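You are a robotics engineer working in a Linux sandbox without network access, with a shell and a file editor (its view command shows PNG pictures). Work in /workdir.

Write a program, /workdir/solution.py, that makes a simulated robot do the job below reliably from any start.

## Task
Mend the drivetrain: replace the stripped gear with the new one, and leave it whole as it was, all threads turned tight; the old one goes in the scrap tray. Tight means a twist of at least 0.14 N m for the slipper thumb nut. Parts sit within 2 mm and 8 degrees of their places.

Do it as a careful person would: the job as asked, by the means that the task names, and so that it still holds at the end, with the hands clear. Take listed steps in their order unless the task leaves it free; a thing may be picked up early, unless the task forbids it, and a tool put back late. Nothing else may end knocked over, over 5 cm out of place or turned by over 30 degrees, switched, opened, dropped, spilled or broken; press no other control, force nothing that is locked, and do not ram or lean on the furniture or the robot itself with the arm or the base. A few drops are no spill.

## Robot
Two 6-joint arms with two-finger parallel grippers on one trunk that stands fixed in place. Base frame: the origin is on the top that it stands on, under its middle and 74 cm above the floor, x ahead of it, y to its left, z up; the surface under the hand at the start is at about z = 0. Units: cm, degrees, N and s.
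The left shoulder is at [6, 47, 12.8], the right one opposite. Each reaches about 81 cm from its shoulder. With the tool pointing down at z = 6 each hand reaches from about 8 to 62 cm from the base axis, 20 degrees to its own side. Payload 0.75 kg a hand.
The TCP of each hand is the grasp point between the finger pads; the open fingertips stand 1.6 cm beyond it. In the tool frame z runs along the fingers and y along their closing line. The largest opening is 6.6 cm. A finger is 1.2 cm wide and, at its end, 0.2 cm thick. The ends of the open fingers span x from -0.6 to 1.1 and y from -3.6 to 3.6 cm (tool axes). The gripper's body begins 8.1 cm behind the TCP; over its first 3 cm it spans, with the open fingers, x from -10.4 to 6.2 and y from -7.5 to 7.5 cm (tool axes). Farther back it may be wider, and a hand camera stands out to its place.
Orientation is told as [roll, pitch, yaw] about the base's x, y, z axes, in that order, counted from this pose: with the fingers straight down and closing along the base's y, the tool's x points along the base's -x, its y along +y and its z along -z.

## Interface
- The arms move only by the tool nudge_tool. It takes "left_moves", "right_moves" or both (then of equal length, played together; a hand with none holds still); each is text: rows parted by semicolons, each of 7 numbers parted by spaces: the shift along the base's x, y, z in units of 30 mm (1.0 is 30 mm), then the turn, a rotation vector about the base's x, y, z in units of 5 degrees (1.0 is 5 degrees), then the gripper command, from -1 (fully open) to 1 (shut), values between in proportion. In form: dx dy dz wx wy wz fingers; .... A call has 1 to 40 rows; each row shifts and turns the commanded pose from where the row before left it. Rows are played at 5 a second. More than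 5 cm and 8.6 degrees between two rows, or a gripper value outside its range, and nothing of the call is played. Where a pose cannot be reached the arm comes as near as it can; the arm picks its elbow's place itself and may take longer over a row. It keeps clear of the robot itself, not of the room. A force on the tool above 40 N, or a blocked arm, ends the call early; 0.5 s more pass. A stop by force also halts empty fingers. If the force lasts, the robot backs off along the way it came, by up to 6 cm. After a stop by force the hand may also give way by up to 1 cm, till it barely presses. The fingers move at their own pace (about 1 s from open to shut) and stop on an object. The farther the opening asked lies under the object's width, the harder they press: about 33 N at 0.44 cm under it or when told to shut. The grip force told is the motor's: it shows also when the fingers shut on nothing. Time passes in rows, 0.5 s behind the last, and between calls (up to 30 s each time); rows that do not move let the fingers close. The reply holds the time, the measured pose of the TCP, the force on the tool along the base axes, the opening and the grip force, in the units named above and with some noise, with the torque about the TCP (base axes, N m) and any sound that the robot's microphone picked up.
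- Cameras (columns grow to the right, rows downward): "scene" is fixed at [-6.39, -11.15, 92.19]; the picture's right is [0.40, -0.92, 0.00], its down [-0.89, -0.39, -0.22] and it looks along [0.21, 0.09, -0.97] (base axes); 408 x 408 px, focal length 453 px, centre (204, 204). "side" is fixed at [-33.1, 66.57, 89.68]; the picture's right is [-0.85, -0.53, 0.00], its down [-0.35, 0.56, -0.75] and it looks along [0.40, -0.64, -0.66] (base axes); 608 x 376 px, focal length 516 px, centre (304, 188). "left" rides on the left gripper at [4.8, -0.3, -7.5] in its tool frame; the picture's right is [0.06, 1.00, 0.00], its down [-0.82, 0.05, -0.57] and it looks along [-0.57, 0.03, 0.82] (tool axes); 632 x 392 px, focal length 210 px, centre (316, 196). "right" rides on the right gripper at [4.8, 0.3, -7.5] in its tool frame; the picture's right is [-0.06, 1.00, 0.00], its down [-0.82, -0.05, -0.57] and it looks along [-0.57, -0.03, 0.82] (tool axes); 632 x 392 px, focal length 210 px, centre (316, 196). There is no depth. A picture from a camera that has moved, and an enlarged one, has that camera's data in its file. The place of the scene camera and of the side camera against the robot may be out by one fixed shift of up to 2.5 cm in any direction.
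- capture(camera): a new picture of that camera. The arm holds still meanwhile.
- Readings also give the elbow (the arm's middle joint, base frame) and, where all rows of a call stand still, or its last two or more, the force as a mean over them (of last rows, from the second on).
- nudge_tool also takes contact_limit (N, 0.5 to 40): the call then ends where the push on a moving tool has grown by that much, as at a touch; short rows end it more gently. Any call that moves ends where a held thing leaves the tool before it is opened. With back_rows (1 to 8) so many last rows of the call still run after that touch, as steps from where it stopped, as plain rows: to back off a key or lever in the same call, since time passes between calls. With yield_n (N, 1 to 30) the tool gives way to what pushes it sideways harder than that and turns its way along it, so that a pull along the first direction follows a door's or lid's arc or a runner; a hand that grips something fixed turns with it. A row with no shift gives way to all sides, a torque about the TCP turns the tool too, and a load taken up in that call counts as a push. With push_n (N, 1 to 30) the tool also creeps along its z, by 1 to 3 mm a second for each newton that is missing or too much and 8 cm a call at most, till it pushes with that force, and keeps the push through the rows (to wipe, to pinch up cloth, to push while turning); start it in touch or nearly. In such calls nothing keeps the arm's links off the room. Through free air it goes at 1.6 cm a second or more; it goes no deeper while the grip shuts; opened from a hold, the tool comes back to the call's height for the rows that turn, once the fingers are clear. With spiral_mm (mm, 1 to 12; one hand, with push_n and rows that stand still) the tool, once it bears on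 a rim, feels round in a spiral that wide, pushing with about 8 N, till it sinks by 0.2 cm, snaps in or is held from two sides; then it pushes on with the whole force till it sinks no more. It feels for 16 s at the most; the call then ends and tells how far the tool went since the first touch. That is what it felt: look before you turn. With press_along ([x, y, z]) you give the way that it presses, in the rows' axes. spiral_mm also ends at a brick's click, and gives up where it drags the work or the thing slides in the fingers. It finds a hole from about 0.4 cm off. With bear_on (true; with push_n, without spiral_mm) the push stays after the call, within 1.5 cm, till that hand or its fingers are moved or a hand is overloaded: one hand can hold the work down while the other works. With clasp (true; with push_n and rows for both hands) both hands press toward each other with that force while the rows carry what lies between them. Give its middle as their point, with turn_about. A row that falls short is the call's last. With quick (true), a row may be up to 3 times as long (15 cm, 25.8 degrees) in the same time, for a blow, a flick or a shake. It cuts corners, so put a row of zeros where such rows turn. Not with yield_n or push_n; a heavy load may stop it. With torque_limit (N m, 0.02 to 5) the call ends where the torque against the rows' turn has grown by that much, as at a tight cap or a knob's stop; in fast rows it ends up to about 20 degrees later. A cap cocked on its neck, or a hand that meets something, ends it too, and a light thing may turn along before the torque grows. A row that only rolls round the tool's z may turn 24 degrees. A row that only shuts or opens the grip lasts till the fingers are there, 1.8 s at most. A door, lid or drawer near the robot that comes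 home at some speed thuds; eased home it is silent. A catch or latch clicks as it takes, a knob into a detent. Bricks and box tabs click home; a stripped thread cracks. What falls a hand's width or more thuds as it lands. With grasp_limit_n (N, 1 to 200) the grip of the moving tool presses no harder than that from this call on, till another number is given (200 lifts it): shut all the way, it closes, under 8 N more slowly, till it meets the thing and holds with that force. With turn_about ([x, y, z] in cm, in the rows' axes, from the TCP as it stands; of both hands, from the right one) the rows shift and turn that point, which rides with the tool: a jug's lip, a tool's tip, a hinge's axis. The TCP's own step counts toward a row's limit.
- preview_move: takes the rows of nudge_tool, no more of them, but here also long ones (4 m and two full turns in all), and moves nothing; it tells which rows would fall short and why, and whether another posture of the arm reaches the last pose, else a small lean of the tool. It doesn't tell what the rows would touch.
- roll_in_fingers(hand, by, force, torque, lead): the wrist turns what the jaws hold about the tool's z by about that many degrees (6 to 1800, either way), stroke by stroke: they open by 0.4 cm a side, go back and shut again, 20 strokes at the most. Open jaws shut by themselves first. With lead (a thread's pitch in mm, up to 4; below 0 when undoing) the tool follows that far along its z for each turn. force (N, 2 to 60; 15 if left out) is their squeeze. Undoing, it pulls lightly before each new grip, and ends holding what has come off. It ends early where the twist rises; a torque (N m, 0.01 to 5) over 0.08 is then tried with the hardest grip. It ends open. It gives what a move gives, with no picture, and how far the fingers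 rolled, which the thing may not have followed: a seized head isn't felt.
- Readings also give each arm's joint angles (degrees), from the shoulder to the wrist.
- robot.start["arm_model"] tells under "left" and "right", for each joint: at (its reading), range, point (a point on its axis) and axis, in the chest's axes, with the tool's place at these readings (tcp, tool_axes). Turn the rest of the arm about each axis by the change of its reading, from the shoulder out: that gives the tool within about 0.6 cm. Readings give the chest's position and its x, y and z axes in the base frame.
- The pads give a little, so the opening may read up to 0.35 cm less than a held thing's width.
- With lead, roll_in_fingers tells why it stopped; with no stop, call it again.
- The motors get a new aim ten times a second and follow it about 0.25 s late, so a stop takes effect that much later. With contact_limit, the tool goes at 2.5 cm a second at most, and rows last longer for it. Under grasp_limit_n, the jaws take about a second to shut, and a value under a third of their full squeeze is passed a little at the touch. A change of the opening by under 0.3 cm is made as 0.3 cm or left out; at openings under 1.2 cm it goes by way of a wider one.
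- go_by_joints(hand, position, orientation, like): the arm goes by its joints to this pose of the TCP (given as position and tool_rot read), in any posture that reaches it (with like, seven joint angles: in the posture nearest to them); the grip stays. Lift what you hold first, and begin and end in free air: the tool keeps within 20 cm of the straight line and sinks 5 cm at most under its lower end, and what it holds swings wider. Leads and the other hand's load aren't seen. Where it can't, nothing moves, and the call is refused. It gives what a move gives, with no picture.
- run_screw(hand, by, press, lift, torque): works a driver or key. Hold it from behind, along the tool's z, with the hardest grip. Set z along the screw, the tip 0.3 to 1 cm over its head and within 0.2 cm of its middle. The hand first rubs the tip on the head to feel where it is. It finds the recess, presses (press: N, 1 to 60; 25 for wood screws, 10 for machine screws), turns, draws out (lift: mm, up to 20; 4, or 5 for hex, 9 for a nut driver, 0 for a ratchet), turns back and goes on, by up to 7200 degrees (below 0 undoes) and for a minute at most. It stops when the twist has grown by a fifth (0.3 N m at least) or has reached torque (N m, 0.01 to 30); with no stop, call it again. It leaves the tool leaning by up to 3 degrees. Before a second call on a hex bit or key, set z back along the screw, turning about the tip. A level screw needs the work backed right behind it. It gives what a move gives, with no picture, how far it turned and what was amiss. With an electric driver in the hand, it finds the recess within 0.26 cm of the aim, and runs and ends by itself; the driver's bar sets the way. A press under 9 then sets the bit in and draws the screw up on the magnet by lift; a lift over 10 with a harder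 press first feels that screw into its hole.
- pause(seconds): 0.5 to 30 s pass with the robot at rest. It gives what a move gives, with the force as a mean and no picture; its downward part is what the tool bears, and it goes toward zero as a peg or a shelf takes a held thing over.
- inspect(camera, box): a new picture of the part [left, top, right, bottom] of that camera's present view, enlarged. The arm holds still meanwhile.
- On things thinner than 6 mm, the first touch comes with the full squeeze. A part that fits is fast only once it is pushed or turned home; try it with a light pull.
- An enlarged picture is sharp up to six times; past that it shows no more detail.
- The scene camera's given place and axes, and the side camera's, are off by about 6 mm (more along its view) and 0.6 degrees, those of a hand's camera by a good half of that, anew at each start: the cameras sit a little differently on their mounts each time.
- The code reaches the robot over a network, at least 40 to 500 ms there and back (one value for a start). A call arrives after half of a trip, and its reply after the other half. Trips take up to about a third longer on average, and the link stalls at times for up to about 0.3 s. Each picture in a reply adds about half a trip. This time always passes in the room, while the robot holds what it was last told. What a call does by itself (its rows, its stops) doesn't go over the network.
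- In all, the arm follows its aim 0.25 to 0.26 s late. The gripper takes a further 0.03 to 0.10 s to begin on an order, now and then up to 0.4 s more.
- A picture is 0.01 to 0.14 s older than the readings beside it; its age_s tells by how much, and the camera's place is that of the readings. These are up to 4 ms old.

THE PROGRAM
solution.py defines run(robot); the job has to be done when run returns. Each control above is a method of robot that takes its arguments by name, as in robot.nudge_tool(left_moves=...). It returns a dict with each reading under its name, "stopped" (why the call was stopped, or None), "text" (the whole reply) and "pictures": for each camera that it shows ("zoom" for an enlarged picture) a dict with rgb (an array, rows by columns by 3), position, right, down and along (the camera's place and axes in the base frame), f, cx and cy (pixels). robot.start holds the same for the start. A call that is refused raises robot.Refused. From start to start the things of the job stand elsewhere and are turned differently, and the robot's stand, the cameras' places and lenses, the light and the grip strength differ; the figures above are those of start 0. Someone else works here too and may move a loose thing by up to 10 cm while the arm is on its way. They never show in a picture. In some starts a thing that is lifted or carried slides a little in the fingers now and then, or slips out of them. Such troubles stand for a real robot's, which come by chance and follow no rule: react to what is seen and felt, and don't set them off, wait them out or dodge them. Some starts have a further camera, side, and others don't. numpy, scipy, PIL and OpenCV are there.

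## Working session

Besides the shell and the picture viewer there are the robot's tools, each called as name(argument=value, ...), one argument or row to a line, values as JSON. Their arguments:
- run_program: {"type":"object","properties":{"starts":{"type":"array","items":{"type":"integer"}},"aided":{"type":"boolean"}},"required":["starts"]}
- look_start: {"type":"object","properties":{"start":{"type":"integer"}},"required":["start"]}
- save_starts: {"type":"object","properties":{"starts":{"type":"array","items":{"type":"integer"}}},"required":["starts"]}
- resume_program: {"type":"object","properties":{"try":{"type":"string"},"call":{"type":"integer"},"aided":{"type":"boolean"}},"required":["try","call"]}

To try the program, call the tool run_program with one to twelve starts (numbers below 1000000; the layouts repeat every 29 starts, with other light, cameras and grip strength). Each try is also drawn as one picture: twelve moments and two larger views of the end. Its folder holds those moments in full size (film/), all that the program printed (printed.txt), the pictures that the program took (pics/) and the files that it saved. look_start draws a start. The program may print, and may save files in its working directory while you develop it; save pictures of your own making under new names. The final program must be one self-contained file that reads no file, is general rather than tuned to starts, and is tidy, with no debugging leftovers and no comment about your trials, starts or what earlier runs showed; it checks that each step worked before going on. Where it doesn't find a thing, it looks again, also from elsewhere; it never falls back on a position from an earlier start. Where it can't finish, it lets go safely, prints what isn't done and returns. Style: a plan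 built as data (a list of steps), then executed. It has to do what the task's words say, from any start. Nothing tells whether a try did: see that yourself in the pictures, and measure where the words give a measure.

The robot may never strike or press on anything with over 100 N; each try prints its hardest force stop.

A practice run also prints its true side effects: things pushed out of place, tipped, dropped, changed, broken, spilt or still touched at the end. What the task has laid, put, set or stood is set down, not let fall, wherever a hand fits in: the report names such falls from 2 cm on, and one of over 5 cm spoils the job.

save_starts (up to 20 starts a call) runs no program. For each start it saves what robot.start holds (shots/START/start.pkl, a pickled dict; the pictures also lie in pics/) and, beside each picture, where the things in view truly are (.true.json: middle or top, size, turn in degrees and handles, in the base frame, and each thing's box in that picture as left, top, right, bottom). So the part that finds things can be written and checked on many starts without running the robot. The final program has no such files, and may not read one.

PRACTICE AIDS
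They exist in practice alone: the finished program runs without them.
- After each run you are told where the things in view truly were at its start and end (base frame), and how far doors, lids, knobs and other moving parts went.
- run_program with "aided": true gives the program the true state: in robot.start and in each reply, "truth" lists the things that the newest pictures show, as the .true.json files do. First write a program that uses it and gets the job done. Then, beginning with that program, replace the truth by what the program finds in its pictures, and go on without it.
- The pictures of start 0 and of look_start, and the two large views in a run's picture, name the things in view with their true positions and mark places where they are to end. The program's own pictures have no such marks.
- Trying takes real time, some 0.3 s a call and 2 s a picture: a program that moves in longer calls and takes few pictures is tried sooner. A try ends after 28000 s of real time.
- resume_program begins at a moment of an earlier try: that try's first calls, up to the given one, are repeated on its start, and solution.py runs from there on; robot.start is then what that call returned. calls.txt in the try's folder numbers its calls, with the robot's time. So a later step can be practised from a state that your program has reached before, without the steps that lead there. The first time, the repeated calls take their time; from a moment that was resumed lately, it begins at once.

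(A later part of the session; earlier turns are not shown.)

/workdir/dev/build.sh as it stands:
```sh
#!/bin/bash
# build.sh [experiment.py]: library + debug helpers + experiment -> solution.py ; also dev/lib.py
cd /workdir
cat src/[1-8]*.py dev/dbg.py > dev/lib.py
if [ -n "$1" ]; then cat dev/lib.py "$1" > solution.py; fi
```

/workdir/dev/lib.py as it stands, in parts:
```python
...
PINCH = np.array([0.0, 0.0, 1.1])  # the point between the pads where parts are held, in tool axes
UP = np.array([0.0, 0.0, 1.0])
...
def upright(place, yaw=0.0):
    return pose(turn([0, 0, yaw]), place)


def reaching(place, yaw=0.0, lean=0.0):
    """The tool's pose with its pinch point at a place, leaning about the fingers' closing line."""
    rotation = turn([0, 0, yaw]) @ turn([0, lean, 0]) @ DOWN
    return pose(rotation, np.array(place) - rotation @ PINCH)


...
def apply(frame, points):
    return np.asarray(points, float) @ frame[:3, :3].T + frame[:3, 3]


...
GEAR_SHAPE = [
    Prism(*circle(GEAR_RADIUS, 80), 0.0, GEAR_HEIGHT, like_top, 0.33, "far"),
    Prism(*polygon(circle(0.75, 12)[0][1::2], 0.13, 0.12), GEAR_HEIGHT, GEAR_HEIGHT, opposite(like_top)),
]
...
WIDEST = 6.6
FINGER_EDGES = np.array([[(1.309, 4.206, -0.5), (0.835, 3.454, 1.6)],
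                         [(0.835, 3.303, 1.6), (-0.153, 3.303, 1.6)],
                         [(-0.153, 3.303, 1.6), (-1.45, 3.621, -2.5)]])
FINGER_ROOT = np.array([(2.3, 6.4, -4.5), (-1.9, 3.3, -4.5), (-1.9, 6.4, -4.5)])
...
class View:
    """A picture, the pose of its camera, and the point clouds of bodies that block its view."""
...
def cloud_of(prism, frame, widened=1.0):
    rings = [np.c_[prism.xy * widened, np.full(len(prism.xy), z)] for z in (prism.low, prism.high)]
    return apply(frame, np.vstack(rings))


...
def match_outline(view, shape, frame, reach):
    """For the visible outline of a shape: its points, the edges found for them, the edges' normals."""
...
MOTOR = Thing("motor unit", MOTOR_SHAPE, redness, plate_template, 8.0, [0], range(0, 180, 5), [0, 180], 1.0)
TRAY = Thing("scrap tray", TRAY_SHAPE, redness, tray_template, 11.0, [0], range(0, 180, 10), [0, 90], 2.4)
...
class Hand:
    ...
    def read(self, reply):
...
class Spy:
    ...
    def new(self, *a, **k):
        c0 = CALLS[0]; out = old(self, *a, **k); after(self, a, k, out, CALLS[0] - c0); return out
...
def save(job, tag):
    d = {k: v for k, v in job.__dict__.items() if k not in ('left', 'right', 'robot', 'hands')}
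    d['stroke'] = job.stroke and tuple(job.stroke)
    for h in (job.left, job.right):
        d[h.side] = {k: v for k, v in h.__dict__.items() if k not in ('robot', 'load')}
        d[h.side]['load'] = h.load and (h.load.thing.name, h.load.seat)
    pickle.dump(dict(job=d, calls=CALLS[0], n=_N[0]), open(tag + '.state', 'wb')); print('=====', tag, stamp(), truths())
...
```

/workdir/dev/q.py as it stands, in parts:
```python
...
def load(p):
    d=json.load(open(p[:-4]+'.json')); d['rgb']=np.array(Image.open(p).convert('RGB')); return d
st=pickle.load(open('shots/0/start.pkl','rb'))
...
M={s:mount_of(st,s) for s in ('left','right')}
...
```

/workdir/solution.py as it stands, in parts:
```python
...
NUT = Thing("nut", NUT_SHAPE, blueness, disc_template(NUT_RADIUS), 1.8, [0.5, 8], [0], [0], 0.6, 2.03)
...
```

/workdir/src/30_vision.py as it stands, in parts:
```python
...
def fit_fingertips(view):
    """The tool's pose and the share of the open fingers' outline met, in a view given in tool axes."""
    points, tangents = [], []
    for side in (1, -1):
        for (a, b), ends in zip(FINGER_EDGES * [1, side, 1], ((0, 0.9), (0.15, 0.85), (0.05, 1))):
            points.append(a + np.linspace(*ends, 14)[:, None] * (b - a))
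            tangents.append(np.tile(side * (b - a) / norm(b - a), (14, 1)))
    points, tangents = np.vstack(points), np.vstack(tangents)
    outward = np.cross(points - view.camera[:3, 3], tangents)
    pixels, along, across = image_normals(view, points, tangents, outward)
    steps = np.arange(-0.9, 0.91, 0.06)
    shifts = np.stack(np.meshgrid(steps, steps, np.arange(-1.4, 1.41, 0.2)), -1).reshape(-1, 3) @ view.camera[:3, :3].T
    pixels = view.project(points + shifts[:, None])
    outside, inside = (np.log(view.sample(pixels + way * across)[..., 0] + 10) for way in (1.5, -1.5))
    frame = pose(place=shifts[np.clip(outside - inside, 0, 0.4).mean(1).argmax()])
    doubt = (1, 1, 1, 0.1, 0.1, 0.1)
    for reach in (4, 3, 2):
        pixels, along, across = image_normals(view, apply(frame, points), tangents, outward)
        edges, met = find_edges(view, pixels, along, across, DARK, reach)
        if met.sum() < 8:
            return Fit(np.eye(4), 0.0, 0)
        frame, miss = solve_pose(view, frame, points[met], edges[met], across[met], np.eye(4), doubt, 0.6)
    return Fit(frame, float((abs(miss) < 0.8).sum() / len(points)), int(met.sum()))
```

```bash
cd /workdir; sed -i 's/doubt = (1, 1, 1, 0.1, 0.1, 0.1)/doubt = (1, 1, 1, 0.25, 0.25, 0.25)/' src/30_vision.py; cat src/50_handling.py; cat src/35_things.py; cat runs/041_start3003/printed.txt
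```

```text
# ----------------------------------------------------------------------------------------- handling

TRAVEL = 13.5  # the height at which a held part clears the motor unit
LOOKOUTS = [(21, 4, 21), (22, 20, 22), (27, 12, 23), (27, 32, 20), (15, 16, 22), (24, 42, 20)]  # y to the hand's side
REST = (22, 32, 22)
LEANS = range(0, 38, 4)  # a leaning hand reaches nearer to the trunk
FINE_LEANS = LEANS[5:]  # at these its camera looks nearly straight down on what it holds
YAWS = (20, 50, 80, -10, 110, -40)  # toward the hand's own side, the easiest first
SQUEEZE = 20  # N
AROUND = (MOTOR, MOTOR_BOX), (MOTOR, BASE_BOX), (TRAY, TRAY_BOX)
SLIDES = [(0, 0, 0), (0.6, 0, 0), (-0.6, 0, 0), (0, 0, 0.6), (1.2, 0, 0), (-1.2, 0, 0)]  # of a part in the fingers

Grip = namedtuple("Grip", "place yaw lean")


def gap_for(part):
    return min(WIDEST, part.width + 2.0)


def pinch_on(part, frame):
    return apply(frame, (0.85 if part is NUT else 0.55) * UP)


class Bench:
    """The two hands, where each thing was last seen, and the ways of finding and handling them."""

    def __init__(self, robot):
        self.robot, self.left, self.right = robot, Hand(robot, "left"), Hand(robot, "right")
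        self.hands = self.left, self.right
        self.at = {}

    def clearance(self, points, *others):
        """How far points are from the leaflet and from other (thing, box)."""
        known = [(thing, box) for thing, box in [(LEAFLET, LEAFLET_BOX), *others] if thing.name in self.at]
        return min([9.0] + [distance_to(box, self.at[thing.name], points) for thing, box in known])

    def ease(self, hand, grip, *others):
        """Above 0 where the arm reaches a grip with room to spare; at most 0.3."""
        goal = reaching(*grip)
        return min(0.3, hand.room(goal), (self.clearance(apply(goal, HAND_HULL), *others) - 1.5) / 3)

    def easiest(self, hand, choices, *others):
        """Of several lists of grips, the first grip of the one that suits the arm best and leans least."""
        return max(choices, key=lambda grips: min(self.ease(hand, grips[0], *others), *(
            self.ease(hand, grip) for grip in grips)) - 0.005 * grips[0].lean)[0]

    def travel(self, hand, place, yaw=0.0, lean=None):
        """Rises clear of everything, goes across and comes down; a load is kept upright."""
        if lean is None:
            leans = [hand.lean] if hand.load else FINE_LEANS
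            lean = self.easiest(hand, [[Grip(place, yaw, lean)] for lean in leans]).lean
        way = np.linspace([*hand.place[:2], hand.yaw, hand.lean], [*place[:2], yaw, lean], 9)
        if norm(way[0, :2] - way[-1, :2]) > 1.5 or abs(yaw - hand.yaw) > 20:
            height = next((z for z in np.arange(TRAVEL, 24, 2) if all(
                self.clearance(apply(reaching([x, y, z], *turns), HAND_HULL)) > 2 for x, y, *turns in way)), 24)
            if hand.place[2] < height - 1:
                hand.rise(height - hand.place[2], 2.0)
            for x, y, *turns in way[[4, 8] if abs(yaw - hand.yaw) > 120 else [8]]:
                hand.go(reaching([x, y, max(height, place[2])], *turns), 1.0)
        hand.go(reaching(place, yaw, lean), 1.0)

    def retire(self, hand):
        self.travel(hand, np.array(REST) * [1, hand.sign, 1], 0, 0)

    def is_retired(self, hand):
        return not hand.load and norm(hand.place - np.array(REST) * [1, hand.sign, 1]) < 4

    def plausible(self, thing, places):
        """Where a thing can be: not among the leaflet's pictures, not in the air, not in the motor unit."""
        printed = at_motor = np.zeros(places.shape[:-1], bool)
        if LEAFLET.name in self.at:
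            behind, beside, _ = np.moveaxis(apply(inv(self.at[LEAFLET.name]), places), -1, 0)
            printed = (behind > 0) & (abs(beside) < LEAFLET_WIDTH / 2 + behind)
        if MOTOR.name in self.at:
            at_motor = norm(places[..., :2] - self.at[MOTOR.name][:2, 3], axis=-1) < 7
        return ~printed & (~at_motor if thing is TRAY else at_motor | (places[..., 2] < 4))

    def see(self, hand, thing):
        """Looks for a thing from where the hand stands: closely at its last place, then all around."""

        def closely(guess):
            view = hand.look(np.vstack([cloud_of(prism, guess, 1.2) for prism in thing.shape[:2]]))
            return refine(view, thing, guess, 0.6 * thing.reach) or refine(view, thing, guess, 1.4 * thing.reach)

        fit = closely(self.at[thing.name]) if thing.name in self.at else None
        if not fit:
            fit = detect(hand.look(), thing, hand.place, self.plausible)
            fit = fit and thing.width and closely(fit.pose) or fit
        if fit:
            self.at[thing.name] = hand.level_by(fit.pose) if thing is MOTOR or thing is TRAY else fit.pose
        return fit is not None

    def find(self, hand, thing):
        """Looks for a thing from one lookout after another, the nearest to its last place first."""
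        lookouts = list(np.array(LOOKOUTS) * [1, hand.sign, 1])
        if thing.name in self.at:
            lookouts.sort(key=lambda place: norm(place[:2] - self.at[thing.name][:2, 3]))
        for place in lookouts:
            self.travel(hand, place)
            if self.see(hand, thing):
                return self.at[thing.name]
        raise Trouble(f"the {thing.name} is not to be seen")

    def seen_on(self, hand, part, base):
        """A part's place in the axes of the motor unit or the tray, from a new look at both."""
        if not self.see(hand, base):
            self.find(hand, base)
        if not self.see(hand, part):
            self.find(hand, part)
            self.see(hand, base)
        return apply(inv(self.at[base.name]), self.at[part.name][:3, 3])

    def approach(self, hand, thing, grip_on, stages):
        """Comes down over a thing by (height, tolerance) stages, and anew whenever it has moved.

        grip_on gives the grip for the thing's pose; the stages' heights count from that grip.
        The first look is from the side if a held gear would hide the thing.
        """
        if thing.name not in self.at:
            self.find(hand, thing)
        aside = 5.0 if hand.load and hand.load.thing is not NUT else 0.0
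        for _ in range(5):
            place, yaw, lean = grip_on(self.at[thing.name])
            above = place[2] - self.at[thing.name][2, 3]
            self.travel(hand, apply(upright([*place[:2], TRAVEL], yaw), (aside, 0, 0)), yaw, lean)
            for height, within in [(None, 2.0)] + stages:
                before = self.at[thing.name][:3, 3]
                if height is not None:
                    hand.go(reaching(before + (above + height) * UP, yaw, lean), within, 0.75)
                if not self.see(hand, thing):
                    self.find(hand, thing)
                    break
                if norm(self.at[thing.name][:2, 3] - before[:2]) > max(within, 0.7):
                    break
            else:
                return self.at[thing.name]
        raise Trouble(f"the {thing.name} is not found in the same place from close by")

    def grasp(self, hand, part, frame, squeeze=SQUEEZE):
        hand.set_gap(0, grasp_limit_n=squeeze)
        if abs(hand.gap - part.width) > 0.4:
            hand.set_gap(gap_for(part))
            raise Trouble(f"the fingers missed the {part.name}")
        hand.load = Load(part, inv(hand.pose) @ frame)

    def check_load(self, hand):
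        """Measures how the held part sits in the fingers; gives whether it could be made out."""
        part, seat = hand.load
        if not hand.holding:
            raise Trouble(f"the {part.name} has slipped from the fingers")
        view = hand.look(cloud_of(part.shape[0], hand.pose @ seat, 1.4))
        view.blockers = []
        fits = (refine(view, part, hand.pose @ shifted(seat, slide), 0.4) for slide in SLIDES)
        fit = next(filter(None, fits), None)
        if fit:
            hand.load = Load(part, inv(hand.pose) @ fit.pose)
        return fit is not None

    def pick(self, hand, part, grip_on):
        """Takes a loose part from above, unless the hand holds it already."""
        if not hand.load:
            hand.set_gap(gap_for(part))
            self.grasp(hand, part, self.approach(hand, part, grip_on, [(4, 0.4), (1.5, 0.12), (0, 0.08)]))
            hand.rise(1.5)
            self.check_load(hand)

    def let_go(self, hand, gap=None):
        part, seat = hand.load
        self.at[part.name], hand.load = hand.pose @ seat, None
        hand.set_gap(gap or gap_for(part))

    def set_down(self, hand, place):
        """Stands the held part on a surface, and rises clear."""
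        margin = 1.0 if self.check_load(hand) else 2.5
        part, seat = hand.load
        above = upright(place + margin * UP, yaw_of(hand.pose @ seat)) @ inv(seat)
        hand.go(above, 0.5)
        if not hand.sink(above, margin + 2.0, relief=0.3):
            raise Trouble(f"nothing bears the {part.name}")
        self.let_go(hand, part.width + 0.9)
        hand.rise(3.0, 0.75)

    def put_aside(self, hand):
        """Stands the held part on a bare piece of the bench."""
        part = hand.load.thing
        for lookout in np.array([(24, 30, 19), (20, 18, 22)]) * [1, hand.sign, 1]:
            self.travel(hand, lookout, 0, 0)
            spots = bare_spots(hand.look(), lookout, part.width / 2 + 1.5)
            if spots:
                grips = [(Grip(spot + UP, yaw * hand.sign, hand.lean), room) for spot, room in spots for yaw in YAWS]
                grip = max(grips, key=lambda choice: self.ease(hand, choice[0], *AROUND) + 0.05 * min(choice[1], 5))[0]
                self.travel(hand, [*grip.place[:2], 7], grip.yaw)
                return self.set_down(hand, np.r_[grip.place[:2], 0.3])
        raise Trouble(f"there is no room for the {part.name}")


# ------------------------------------------------------------------------------- finding the things

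def redness(rgb):
    return np.clip((rgb @ np.float32([1, -1.6, 0.6]) / (rgb[..., 0] + 15) - 0.22) / 0.17, 0, 1)


def blueness(rgb):
    return np.clip((rgb[..., 2] - rgb[..., :2].max(-1)) / (rgb[..., 2] + 15) / 0.25, 0, 1.2)


def greyness(rgb):
    return np.clip((rgb.min(-1) / (rgb.max(-1) + 1) - 0.4) / 0.3, 0, 1)


def whiteness(rgb):
    return 1.5 * np.log(np.maximum(rgb.min(-1), 50) / 50) * (0.5 + 0.5 * greyness(rgb))


def darkness(rgb):
    return greyness(rgb) * np.clip((190 - rgb.max(-1)) / 70, 0, 1)


def plate_template(x, y):
    plate = (abs(x - 0.5) < 5.1) & (abs(y) < 2.6)
    band = (abs(x - 0.5) < 6.3) & (abs(y) < 3.8) & ~plate
    radius = np.hypot(x, y)
    return 1.0 * (plate & (radius > 2.6) & (np.hypot(x - PINION_X, y) > 0.9)) - 0.7 * band - 1.0 * (radius < 1.2)


def tray_template(x, y):
    outside = np.maximum(abs(x) - 6.5, abs(y) - 6.0)
    return 1.0 * ((outside < 0) & (outside > -2.5)) - 1.0 * ((outside >= 0) & (outside < 1.5))


def leaflet_template(x, y):
    inside = (x >= 0) & (x < 3) & (abs(y) < LEAFLET_WIDTH / 2)
    return 1.0 * inside - 1.0 * (~inside & (abs(x) < 3) & (abs(y) < LEAFLET_WIDTH / 2 + 3))


def disc_template(radius):
    return lambda x, y: 1.0 * (np.hypot(x, y) < radius) - 1.0 * (abs(np.hypot(x, y) - 1.25 * radius) < 0.2 * radius)


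# A thing is sought by matching its template to the evidence of its colour on level maps, for each
# height that it may stand at.  "yaws" are tried in matching, "twins" are the turns that look alike,
# "reach" is how far a match may be off, and "width" is what the fingers feel of a part.
Thing = namedtuple("Thing", "name shape evidence template size heights yaws twins reach width", defaults=(0, 0))

MOTOR = Thing("motor unit", MOTOR_SHAPE, redness, plate_template, 8.0, [0], range(0, 180, 5), [0, 180], 1.0)
TRAY = Thing("scrap tray", TRAY_SHAPE, redness, tray_template, 11.0, [0], range(0, 180, 10), [0, 90], 2.4)
NUT = Thing("nut", NUT_SHAPE, blueness, disc_template(NUT_RADIUS), 1.8, [0.5, 8], [0], [0], 0.6, 2.03)
NEW_GEAR = Thing("new gear", GEAR_SHAPE, whiteness, disc_template(GEAR_RADIUS), 4.0, [1, 8], [0], [0, 20, 40],
                 1.0, 4.87)
OLD_GEAR = NEW_GEAR._replace(name="stripped gear", shape=STRIPPED_SHAPE, evidence=darkness)
LEAFLET = Thing("leaflet", None, None, leaflet_template, 25.0, [0], range(-30, 31, 2), [0])


def best_matches(evidence, places, thing, allowed):
    """The best places and yaws of a thing's template on a map."""
    steps = np.arange(-thing.size, thing.size + MAP_CELL / 2, MAP_CELL)
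    x, y = np.meshgrid(steps, steps)
    scores = []
    for yaw in np.radians(thing.yaws):
        kernel = thing.template(x * np.cos(yaw) + y * np.sin(yaw), y * np.cos(yaw) - x * np.sin(yaw))
        scores.append(cv2.filter2D(evidence, -1, kernel / kernel[kernel > 0].sum(), borderType=cv2.BORDER_CONSTANT))
    score, which = np.max(scores, 0) * allowed, np.argmax(scores, 0)
    for _ in range(6):
        at = np.unravel_index(score.argmax(), score.shape)
        if score[at] > 0.25:
            yield places[at][:2], thing.yaws[which[at]]
        score[norm(places - places[at], axis=-1) < 0.5 * thing.size] = -1


def refine(view, thing, guess, reach):
    """The thing's pose near a guess, or None if the picture does not bear it out."""
    doubt = (1, 1, 1, 1, 1, 20) if thing.width else (1, 1, 1, 4, 4, 10)
    fit = fit_shape(view, thing.shape, fit_shape(view, thing.shape, guess, reach, doubt).pose, reach / 3, doubt)
    share, count = (0.55, 25) if thing.width else (0.7, 50)
    return fit if fit.share > share and fit.count > count and lean_of(fit.pose) < 15 else None


def detect(view, thing, middle, plausible):
    """The best fit of a thing at a plausible place on the bench around a point, or None."""
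    fits = []
    for height in thing.heights:
        rgb, seen, places = view.from_above(middle, height + thing.shape[0].high, 20 + thing.size)
        allowed = seen & plausible(thing, places - thing.shape[0].high * UP)
        for place, yaw in best_matches(thing.evidence(rgb) * seen, places, thing, allowed):
            for twin in thing.twins:
                guess = upright([*place, height], yaw + twin)
                if thing is MOTOR:
                    guess = guess @ pose(place=(-0.5 * bool(twin), 0, 0))
                    guess = fit_shape(view, MOTOR_SHAPE[:1] + MOTOR_SHAPE[3:6], guess, 1.2, (2, 2, 2, 1, 1, 10)).pose
                fit = refine(view, thing, guess, thing.reach)
                if fit and abs(fit.pose[2, 3] - height) < 3.0 and plausible(thing, fit.pose[:3, 3]):
                    fits.append(fit)
    return max(fits, key=lambda fit: fit.share, default=None)


def bare_map(view, middle, half_size):
    """Which cells of a map of the bench are bare wood, which are seen at all, and their places."""
    rgb, seen, places = view.from_above(middle, 0.0, half_size)
    shade = cv2.blur(rgb, (3, 3)) + 1
    hue = shade / shade.sum(-1, keepdims=True)
    wooden = seen & (hue[..., 0] > hue[..., 2] + 0.08) & (hue[..., 1] > hue[..., 2] + 0.03)
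    wood = np.median(shade[wooden if wooden.any() else seen], 0)
    return seen & (norm(hue - wood / wood.sum(), axis=-1) < 0.05) & (shade.sum(-1) > 0.5 * wood.sum()), seen, places


def find_leaflet(view, near, within):
    """The middle of the standing leaflet's foot, with x pointing in under it; or None."""
    bare, seen, places = bare_map(view, (33, 0), 38)
    allowed = (abs(places[..., :2] - near) < within).all(-1)
    matches = best_matches((seen & ~bare) - 0.4 * ~seen, places, LEAFLET, allowed)
    return next((upright([*place, 0], yaw) for place, yaw in matches), None)


def bare_spots(view, middle, least):
    """The roomiest places on the bare bench, each with the room around it, where that is enough."""
    bare, _, places = bare_map(view, middle, 16)
    room = cv2.distanceTransform(np.pad(bare, 1).astype(np.uint8), cv2.DIST_L2, 5)[1:-1, 1:-1] * MAP_CELL
    room, places = room[::8, ::8].ravel(), places[::8, ::8].reshape(-1, 3)
    return [(places[index], room[index]) for index in np.argsort(-room)[:40] if room[index] > least]


Done: find where the cameras sit on the hands.
Done: find the motor unit and the scrap tray.
Done: unscrew the thumb nut.
Done: set the nut aside.
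Done: lift the stripped gear off.
Trying to put the stripped gear in the scrap tray: the scrap tray is not found in the same place from close by.
Done: put the stripped gear in the scrap tray.
Done: fit the new gear.
Done: start the nut on its thread.
Done: turn the nut tight.
Done: take the hands clear.
```

```bash
cd /workdir; cat src/20_shapes.py; ls runs/041_start3003/pics | grep png | tr '\n' ' '; awk '{print $1,$2,$4}' runs/041_start3003/calls.txt | tr '\n' ';' | cut -c1-200
```

```text
# ------------------------------------------------------------------------------ shapes of the parts

# A shape is a list of upright prisms.  Each has outline points with outward normals, a height range,
# and a measure of colour that falls on leaving it (None: the prism only hides what lies below it).
# "teeth" is the pitch of a toothed outline, below 0 where it follows the roots instead of the tips;
# "face" is "far" where only the far top edge shows well.
Prism = namedtuple("Prism", "xy normals low high colour teeth face", defaults=(0.0, "all"))


def tint(*mix):
    return lambda rgb, top: rgb @ np.float32(mix)


def opposite(colour):
    return lambda rgb, top: -colour(rgb, top)


def blue(rgb, top):
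    return np.maximum(rgb @ np.float32([-0.8, -1.2, 2]), 0)


def like_top(rgb, top):
    return -norm(rgb - top, axis=-1)


RED, GREY_ON_RED, GREY_ON_WOOD, DARK = tint(1, -1.3, 0), tint(-1, 1.3, 0), tint(-1, -0.3, 0.6), tint(-1, 0, 0)


def circle(radius, count, centre=(0, 0)):
    angles = np.arange(count) * 2 * np.pi / count
    normals = np.c_[np.cos(angles), np.sin(angles)]
    return normals * radius + centre, normals


def polygon(corners, spacing, margin=0.03):
    points, normals = [], []
    for a, b in zip(corners, np.roll(corners, -1, 0)):
        count = max(2, round(norm(b - a) / spacing))
        along = margin + (1 - 2 * margin) * (np.arange(count) + 0.5) / count
        points.append(a + along[:, None] * (b - a))
        normals.append(np.tile([b[1] - a[1], a[0] - b[0]] / norm(b - a), (count, 1)))
    return np.vstack(points), np.vstack(normals)


def rectangle(middle, length, width, spacing, radius=0.0):
    corners = []
    for k, (sx, sy) in enumerate([(1, 1), (-1, 1), (-1, -1), (1, -1)]):
        for angle in np.radians(90 * k + np.array([0, 30, 60, 90] if radius else [0])):
            corners.append((middle + sx * (length / 2 - radius) + radius * np.cos(angle),
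                            sy * (width / 2 - radius) + radius * np.sin(angle)))
    return polygon(np.array(corners), spacing)


GEAR_RADIUS, GEAR_HEIGHT = 2.6, 1.0
NUT_RADIUS, NUT_HEIGHT = 1.09, 1.4
BASE_TOP, PLATE_TOP, GEAR_SEAT, BOSS_TOP, NUT_SEAT, STUD_TOP = 1.5, 7.0, 7.5, 8.4, 8.5, 9.1
PINION_X = 3.25
PITCH, THREAD_TURNS = 0.08, 6.25
TRAY_FLOOR, TRAY_RIM = 0.4, 2.8
LEAFLET_WIDTH = 42.0

# The motor unit: origin on the bench under the shaft, x toward the pinion and a flat of the hub.
MOTOR_SHAPE = [
    Prism(*rectangle(0.505, 10.2, 5.19, 0.25, 1.16), 6.79, PLATE_TOP, RED),
    Prism(*rectangle(1.62, 14.97, 9.96, 0.4), 0.05, 1.49, GREY_ON_WOOD),
    Prism(*rectangle(0.5, 10.6, 5.4, 2.0), BASE_TOP, 6.79, None),
    Prism(*circle(0.9, 12, (PINION_X, 0)), 7.1, 8.6, None),
    Prism(*circle(GEAR_RADIUS, 24), GEAR_SEAT, NUT_SEAT, None),
    Prism(*circle(NUT_RADIUS, 12), NUT_SEAT, NUT_SEAT + NUT_HEIGHT, None),
] + [Prism(*circle(0.28, 10, (x, side * y)), PLATE_TOP, PLATE_TOP + 0.05, GREY_ON_RED)
     for x, y in ((-3.6, 1.5), (4.0, 1.4)) for side in (-1, 1)]

# Loose things: origin in the middle of the underside; a gear's x points to a flat of its bore.
NUT_SHAPE = [
    Prism(*circle(NUT_RADIUS, 64), 0.0, NUT_HEIGHT, blue, 0.17, "far"),
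    Prism(*circle(0.27, 16), NUT_HEIGHT, NUT_HEIGHT, opposite(blue)),
]
GEAR_SHAPE = [
    Prism(*circle(GEAR_RADIUS, 80), 0.0, GEAR_HEIGHT, like_top, 0.33, "far"),
    Prism(*polygon(circle(0.75, 12)[0][1::2], 0.13, 0.12), GEAR_HEIGHT, GEAR_HEIGHT, opposite(like_top)),
]
STRIPPED_SHAPE = [Prism(*circle(2.4, 80), 0.0, GEAR_HEIGHT, like_top, -0.33, "far"), GEAR_SHAPE[1]]
TRAY_SHAPE = [Prism(*rectangle(0.0, 13.0, 12.0, 0.4, 0.9), 0.2, TRAY_RIM - 0.1, RED)]

# One finger at the widest opening, in tool axes, as the hand's camera sees its outline:
# outer edge, end, inner edge.
WIDEST = 6.6
FINGER_EDGES = np.array([[(1.309, 4.206, -0.5), (0.835, 3.454, 1.6)],
                         [(0.835, 3.303, 1.6), (-0.153, 3.303, 1.6)],
                         [(-0.153, 3.303, 1.6), (-1.45, 3.621, -2.5)]])
FINGER_ROOT = np.array([(2.3, 6.4, -4.5), (-1.9, 3.3, -4.5), (-1.9, 6.4, -4.5)])

# What the hand must not run into: boxes in each thing's own axes, and points on the hand's hull.
Box = namedtuple("Box", "middle half_size")
LEAFLET_BOX = Box(pose(turn([0, 27, 0])) @ pose(place=(5, 0, 14.9)), (5, LEAFLET_WIDTH / 2, 14.9))
MOTOR_BOX = Box(pose(place=(0.5, 0, 4.5)), (5.3, 2.7, 4.5))
BASE_BOX = Box(pose(place=(1.6, 0, 0.75)), (7.5, 5.0, 0.75))
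TRAY_BOX = Box(pose(place=(0, 0, 1.4)), (6.5, 6.0, 1.4))
HAND_HULL = np.array([(x, side * y, z) for side in (1, -1) for x, y, z in [
    (0.3, 3.0, 1.5), (-1.4, 4.5, -2.0), (1.6, 4.5, -2.0), (-1.9, 6.4, -4.5), (2.3, 6.4, -4.5), (0, 7.5, -8.1),
    (6.2, 2.0, -8.1), (-5.0, 5.0, -8.1), (-10.4, 3.0, -8.1), (-10.4, 3.0, -12.0)]])


def distance_to(box, frame, points):
    """How far the nearest of some points is from a thing's box; below 0 inside it."""
    beyond = abs(apply(inv(frame @ box.middle), points)) - box.half_size
    return float((norm(np.maximum(beyond, 0), axis=-1) + np.minimum(beyond.max(-1), 0)).min())


000_left.png 000_right.png 000_scene.png 000_side.png 002_left.png 004_left.png 007_right.png 009_right.png 010_scene.png 013_right.png 014_right.png 017_right.png 021_zoom.png 023_zoom.png 030_zoom.png 042_zoom.png 050_zoom.png 059_zoom.png 066_zoom.png 075_zoom.png 082_zoom.png 090_zoom.png 098_zoom.png 105_zoom.png 112_zoom.png 120_zoom.png 127_zoom.png 134_zoom.png 142_zoom.png 149_zoom.png 156_zoom.png 164_zoom.png 173_zoom.png 183_zoom.png 192_zoom.png 201_zoom.png 210_zoom.png 218_zoom.png 220_right.png 223_zoom.png 233_zoom.png 239_zoom.png 241_zoom.png 244_zoom.png 247_zoom.png 252_zoom.png 253_right.png 255_zoom.png 257_zoom.png 258_right.png 260_zoom.png 262_zoom.png 263_right.png 265_zoom.png 267_zoom.png 268_right.png 271_zoom.png 273_zoom.png 274_right.png 276_zoom.png 278_right.png 281_zoom.png 298_zoom.png 299_right.png 300_zoom.png 303_zoom.png 305_zoom.png 307_zoom.png 315_zoom.png 318_zoom.png 321_zoom.png 323_zoom.png 324_zoom.png 341_zoom.png 342_zoom.png 346_zoom.png 347_left.png 350_left.png 351_zoom.png 353_zoom.png 355_zoom.png 358_zoom.png 360_zoom.png 364_zoom.png 368_zoom.png 371_zoom.png 374_zoom.png 375_zoom.png 383_zoom.png 384_zoom.png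 387_zoom.png 388_zoom.png 391_zoom.png 392_zoom.png 400_zoom.png 403_zoom.png 404_zoom.png 410_zoom.png 413_zoom.png 415_zoom.png 418_zoom.png 421_zoom.png 425_zoom.png 426_zoom.png 429_zoom.png 430_zoom.png 438_zoom.png 439_zoom.png 453_zoom.png 454_zoom.png 456_zoom.png 466_zoom.png 476_zoom.png 486_zoom.png 496_zoom.png 507_zoom.png 517_zoom.png 529_zoom.png 538_zoom.png 548_zoom.png 559_zoom.png 567_zoom.png 577_zoom.png 587_zoom.png 596_zoom.png 609_zoom.png 619_zoom.png 628_zoom.png 639_zoom.png 648_zoom.png 668_zoom.png 687_zoom.png 701_zoom.png 702_zoom.png 1 1.8 nudge_tool;2 2.0 capture;3 4.1 nudge_tool;4 4.2 capture;5 6.2 nudge_tool;6 6.3 capture;7 8.6 nudge_tool;8 8.7 capture;9 9.0 capture;10 12.1 nudge_tool;11 13.0 nudge_tool;12 13.1 capture;13 14.7 
```

```bash
cd /workdir; python3 -c "
from PIL import Image, ImageDraw
import json
ns=['244_zoom','247_zoom','252_zoom','253_right','255_zoom','257_zoom','258_right','260_zoom','273_zoom']
o=Image.new('RGB',(3*500,3*310))
for i,n in enumerate(ns):
    im=Image.open(f'runs/041_start3003/pics/{n}.png').convert('RGB').resize((500,310)); ImageDraw.Draw(im).text((5,5),n,fill=(0,0,255)); o.paste(im,((i%3)*500,(i//3)*310))
    print(n,json.load(open(f'runs/041_start3003/pics/{n}.json')))
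o.save('/tmp/v.png')"
```

```text
244_zoom {'position': [23.34, 3.88, 16.71], 'right': [0.997, -0.0114, -0.0774], 'down': [0.0351, -0.819, 0.5728], 'along': [-0.0699, -0.5738, -0.816], 'f': 308.5, 'cx': 318.9, 'cy': 288.1, 'age_s': 0.037}
247_zoom {'position': [23.47, 3.89, 18.64], 'right': [0.9964, -0.01, -0.0835], 'down': [0.0403, -0.8152, 0.5778], 'along': [-0.0738, -0.5791, -0.8119], 'f': 467.6, 'cx': 301.5, 'cy': 280.6, 'age_s': 0.022}
252_zoom {'position': [14.08, -25.13, 22.51], 'right': [0.3907, 0.9205, -0.0115], 'down': [0.7984, -0.3325, 0.5019], 'along': [0.4582, -0.2053, -0.8648], 'f': 437.7, 'cx': 333.7, 'cy': 408.7, 'age_s': 0.046}
253_right {'position': [14.08, -25.13, 22.51], 'right': [0.3906, 0.9205, -0.0116], 'down': [0.7984, -0.3325, 0.502], 'along': [0.4583, -0.2054, -0.8648], 'f': 209.9, 'cx': 316.0, 'cy': 196.0, 'age_s': 0.036}
255_zoom {'position': [11.01, -15.53, 30.49], 'right': [0.0679, 0.9977, 0.0029], 'down': [0.8582, -0.0599, 0.5097], 'along': [0.5088, -0.0321, -0.8603], 'f': 504.5, 'cx': 543.1, 'cy': 471.0, 'age_s': 0.03}
257_zoom {'position': [13.2, -25.12, 22.9], 'right': [0.3915, 0.9202, 0.0033], 'down': [0.7935, -0.3394, 0.5051], 'along': [0.4659, -0.1951, -0.8631], 'f': 449.8, 'cx': 334.2, 'cy': 419.9, 'age_s': 0.02}
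258_right {'position': [13.21, -25.14, 22.85], 'right': [0.3921, 0.9199, 0.0032], 'down': [0.7933, -0.3398, 0.5051], 'along': [0.4658, -0.1955, -0.8631], 'f': 209.9, 'cx': 316.0, 'cy': 196.0, 'age_s': 0.044}
260_zoom {'position': [10.86, -15.78, 30.51], 'right': [0.0691, 0.9972, 0.027], 'down': [0.8603, -0.0733, 0.5045], 'along': [0.5051, -0.0116, -0.863], 'f': 516.3, 'cx': 548.4, 'cy': 482.0, 'age_s': 0.038}
273_zoom {'position': [13.3, -25.04, 22.86], 'right': [0.3955, 0.9184, -0.0008], 'down': [0.7883, -0.3391, 0.5135], 'along': [0.4714, -0.2037, -0.8581], 'f': 445.2, 'cx': 330.8, 'cy': 415.7, 'age_s': 0.04}
```

View /tmp/v.png

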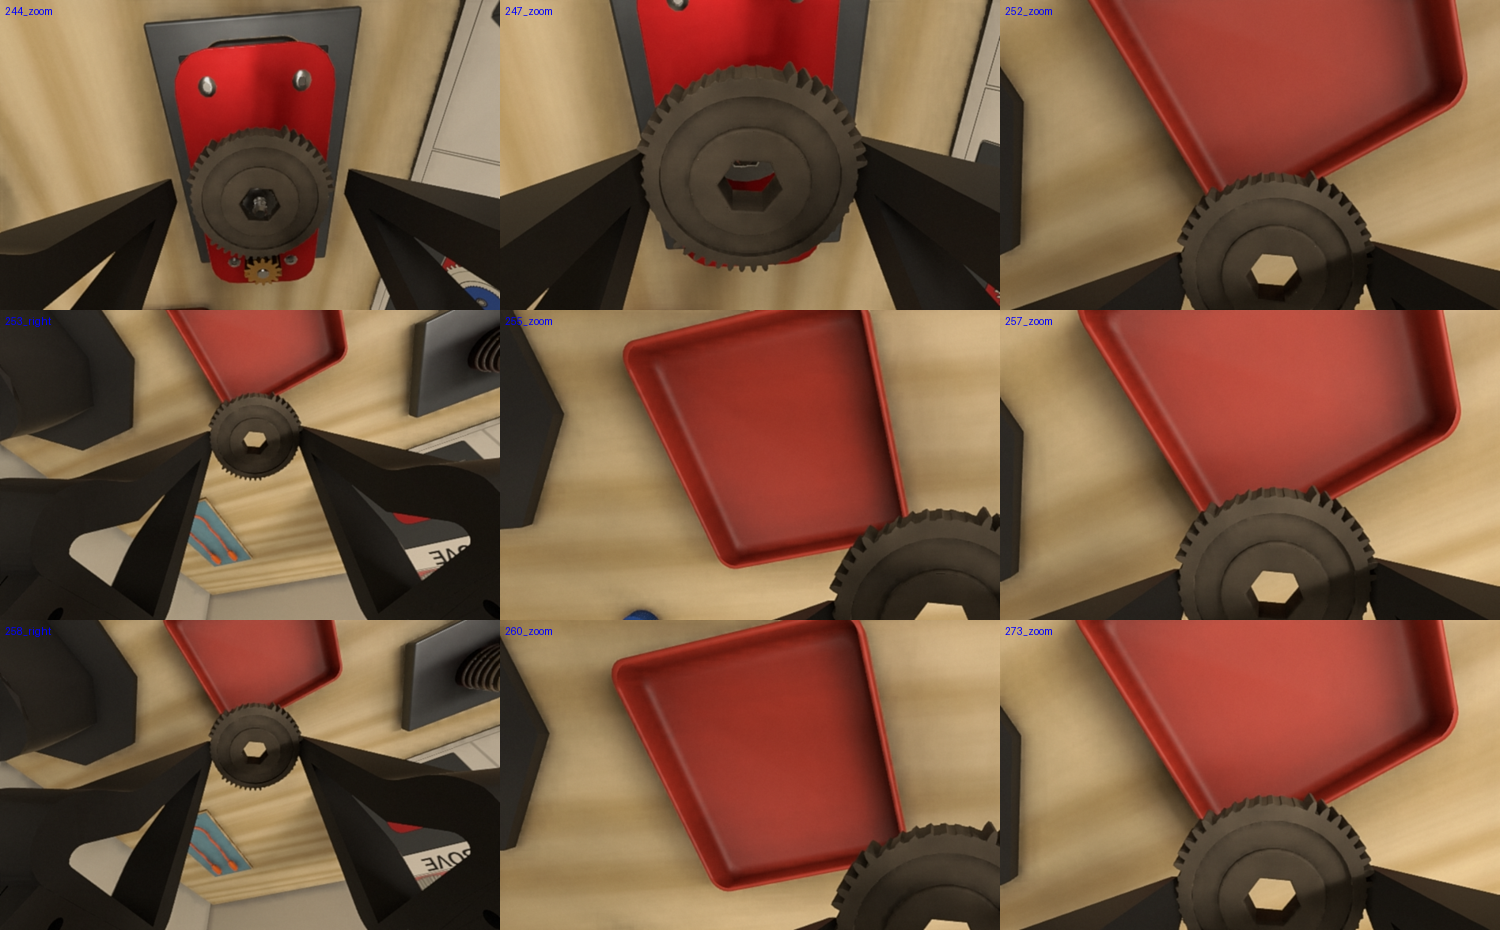

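```bash
cd /workdir; dev/build.sh; cat > dev/q3.py <<'EOF'
exec(open('dev/q.py').read().split("if __name__")[0])
pic=st['pictures']['right']
def count(thing,lean,aside,z,dyaw,side='right'):
    P=reaching([aside,0,z],0,lean)
    gear=upright(apply(P,PINCH)-0.55*UP,0)
    gap=4.87
    finger = np.vstack([FINGER_EDGES.reshape(-1, 3), FINGER_ROOT]) - [0, (WIDEST - gap) / 2, 0]
    bl=[apply(P, finger * [1, s, 1]) for s in (1, -1)]+[cloud_of(GEAR_SHAPE[0],gear,1.1)]
    v=View(pic,P@M[side],bl)
    m=match_outline(v,thing.shape,upright([0,0,0],dyaw),3)
    return len(m[0]) if m else 0
for thing in (TRAY,MOTOR):
  print(thing.name)
  for z in (13.5,17,8) if thing is TRAY else (13.5,):
    print('z',z)
    for lean in (0,8,16,24,28,32,36):
        print(lean,[ (a,min(count(thing,lean,a,z,d) for d in range(0,180,15))) for a in (-2.5,0,1.5,2.5,3.5,5,7)])
EOF
python3 dev/q3.py
```

```text
scrap tray
z 13.5
0 [(-2.5, 67), (0, 73), (1.5, 56), (2.5, 54), (3.5, 54), (5, 51), (7, 50)]
8 [(-2.5, 56), (0, 72), (1.5, 76), (2.5, 71), (3.5, 55), (5, 54), (7, 53)]
16 [(-2.5, 49), (0, 64), (1.5, 72), (2.5, 77), (3.5, 78), (5, 62), (7, 56)]
24 [(-2.5, 44), (0, 62), (1.5, 63), (2.5, 69), (3.5, 74), (5, 81), (7, 77)]
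28 [(-2.5, 41), (0, 55), (1.5, 63), (2.5, 65), (3.5, 70), (5, 78), (7, 84)]
32 [(-2.5, 39), (0, 43), (1.5, 58), (2.5, 62), (3.5, 65), (5, 73), (7, 84)]
36 [(-2.5, 40), (0, 45), (1.5, 55), (2.5, 61), (3.5, 64), (5, 69), (7, 79)]
z 17
0 [(-2.5, 66), (0, 78), (1.5, 69), (2.5, 55), (3.5, 55), (5, 56), (7, 57)]
8 [(-2.5, 55), (0, 69), (1.5, 77), (2.5, 78), (3.5, 74), (5, 56), (7, 57)]
16 [(-2.5, 20), (0, 58), (1.5, 66), (2.5, 71), (3.5, 77), (5, 81), (7, 60)]
24 [(-2.5, 17), (0, 30), (1.5, 55), (2.5, 60), (3.5, 66), (5, 74), (7, 85)]
28 [(-2.5, 35), (0, 19), (1.5, 43), (2.5, 55), (3.5, 60), (5, 67), (7, 78)]
32 [(-2.5, 42), (0, 17), (1.5, 17), (2.5, 43), (3.5, 54), (5, 62), (7, 72)]
36 [(-2.5, 46), (0, 31), (1.5, 17), (2.5, 18), (3.5, 36), (5, 56), (7, 67)]
z 8
0 [(-2.5, 79), (0, 61), (1.5, 43), (2.5, 43), (3.5, 43), (5, 46), (7, 42)]
8 [(-2.5, 85), (0, 75), (1.5, 48), (2.5, 45), (3.5, 44), (5, 43), (7, 45)]
16 [(-2.5, 81), (0, 81), (1.5, 72), (2.5, 56), (3.5, 46), (5, 46), (7, 48)]
24 [(-2.5, 62), (0, 85), (1.5, 78), (2.5, 76), (3.5, 69), (5, 50), (7, 52)]
28 [(-2.5, 55), (0, 84), (1.5, 80), (2.5, 76), (3.5, 74), (5, 55), (7, 53)]
32 [(-2.5, 46), (0, 81), (1.5, 84), (2.5, 77), (3.5, 76), (5, 73), (7, 54)]
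36 [(-2.5, 41), (0, 79), (1.5, 86), (2.5, 78), (3.5, 76), (5, 81), (7, 68)]
motor unit
z 13.5
0 [(-2.5, 70), (0, 119), (1.5, 107), (2.5, 92), (3.5, 70), (5, 70), (7, 94)]
8 [(-2.5, 46), (0, 100), (1.5, 107), (2.5, 108), (3.5, 94), (5, 74), (7, 98)]
16 [(-2.5, 25), (0, 69), (1.5, 92), (2.5, 97), (3.5, 99), (5, 96), (7, 81)]
24 [(-2.5, 21), (0, 38), (1.5, 82), (2.5, 85), (3.5, 87), (5, 92), (7, 97)]
28 [(-2.5, 43), (0, 24), (1.5, 61), (2.5, 80), (3.5, 83), (5, 87), (7, 102)]
32 [(-2.5, 56), (0, 23), (1.5, 34), (2.5, 67), (3.5, 76), (5, 80), (7, 91)]
36 [(-2.5, 73), (0, 24), (1.5, 19), (2.5, 36), (3.5, 58), (5, 71), (7, 80)]
```

```bash
cd /workdir; python3 - <<'EOF'
p='src/50_handling.py'
s=open(p).read()
s=s.replace("aside = 5.0 if hand.load and hand.load.thing is not NUT else 0.0","aside = min(5.0, 0.2 * hand.lean) if hand.load and hand.load.thing is not NUT else 0.0")
s=s.replace("The first look is from the side if a held gear would hide the thing.","The first look is from the side if a held gear would hide the thing, as it does in a leaning hand.")
open(p,'w').write(s)
EOF
cat src/*.py > solution.py; python3 -m py_compile solution.py; awk 'length>120' solution.py; diff solution.py keep/final_b.py; cp solution.py keep/final_c.py; cat dev/sum.sh
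```

```text
345c345
<     doubt = (1, 1, 1, 0.25, 0.25, 0.25)
---
>     doubt = (1, 1, 1, 0.1, 0.1, 0.1)
824c824
<         The first look is from the side if a held gear would hide the thing, as it does in a leaning hand.
---
>         The first look is from the side if a held gear would hide the thing.
828c828
<         aside = min(5.0, 0.2 * hand.lean) if hand.load and hand.load.thing is not NUT else 0.0
---
>         aside = 5.0 if hand.load and hand.load.thing is not NUT else 0.0
#!/bin/bash
# sum.sh run-number: retries, odd events, final torque steps
for d in runs/$1_start*; do echo "--- $d sinks: $(grep -c sank $d/printed.txt)  T: $(grep '^T ' $d/printed.txt | tail -4 | cut -d' ' -f4 | tr '\n' ' ') idle strain: $(grep '^T ' $d/printed.txt | head -n -6 | cut -d' ' -f5 | sort -g | tail -1) nut z: $(grep 'SEEN nut' $d/printed.txt | tail -1 | sed 's/.* \([0-9.]*\) *]/\1/') away: $(grep 'COMES' $d/printed.txt | cut -c14 | tr -d '\n') fails: $(grep -c FAILED $d/printed.txt)"; grep -E "Trying|GAVE|Traceback|Error|NONE|NOT SEEN|Not done|!!" $d/printed.txt | grep -v "left the tool" | cut -c1-170 | head -${2:-14}
done
```

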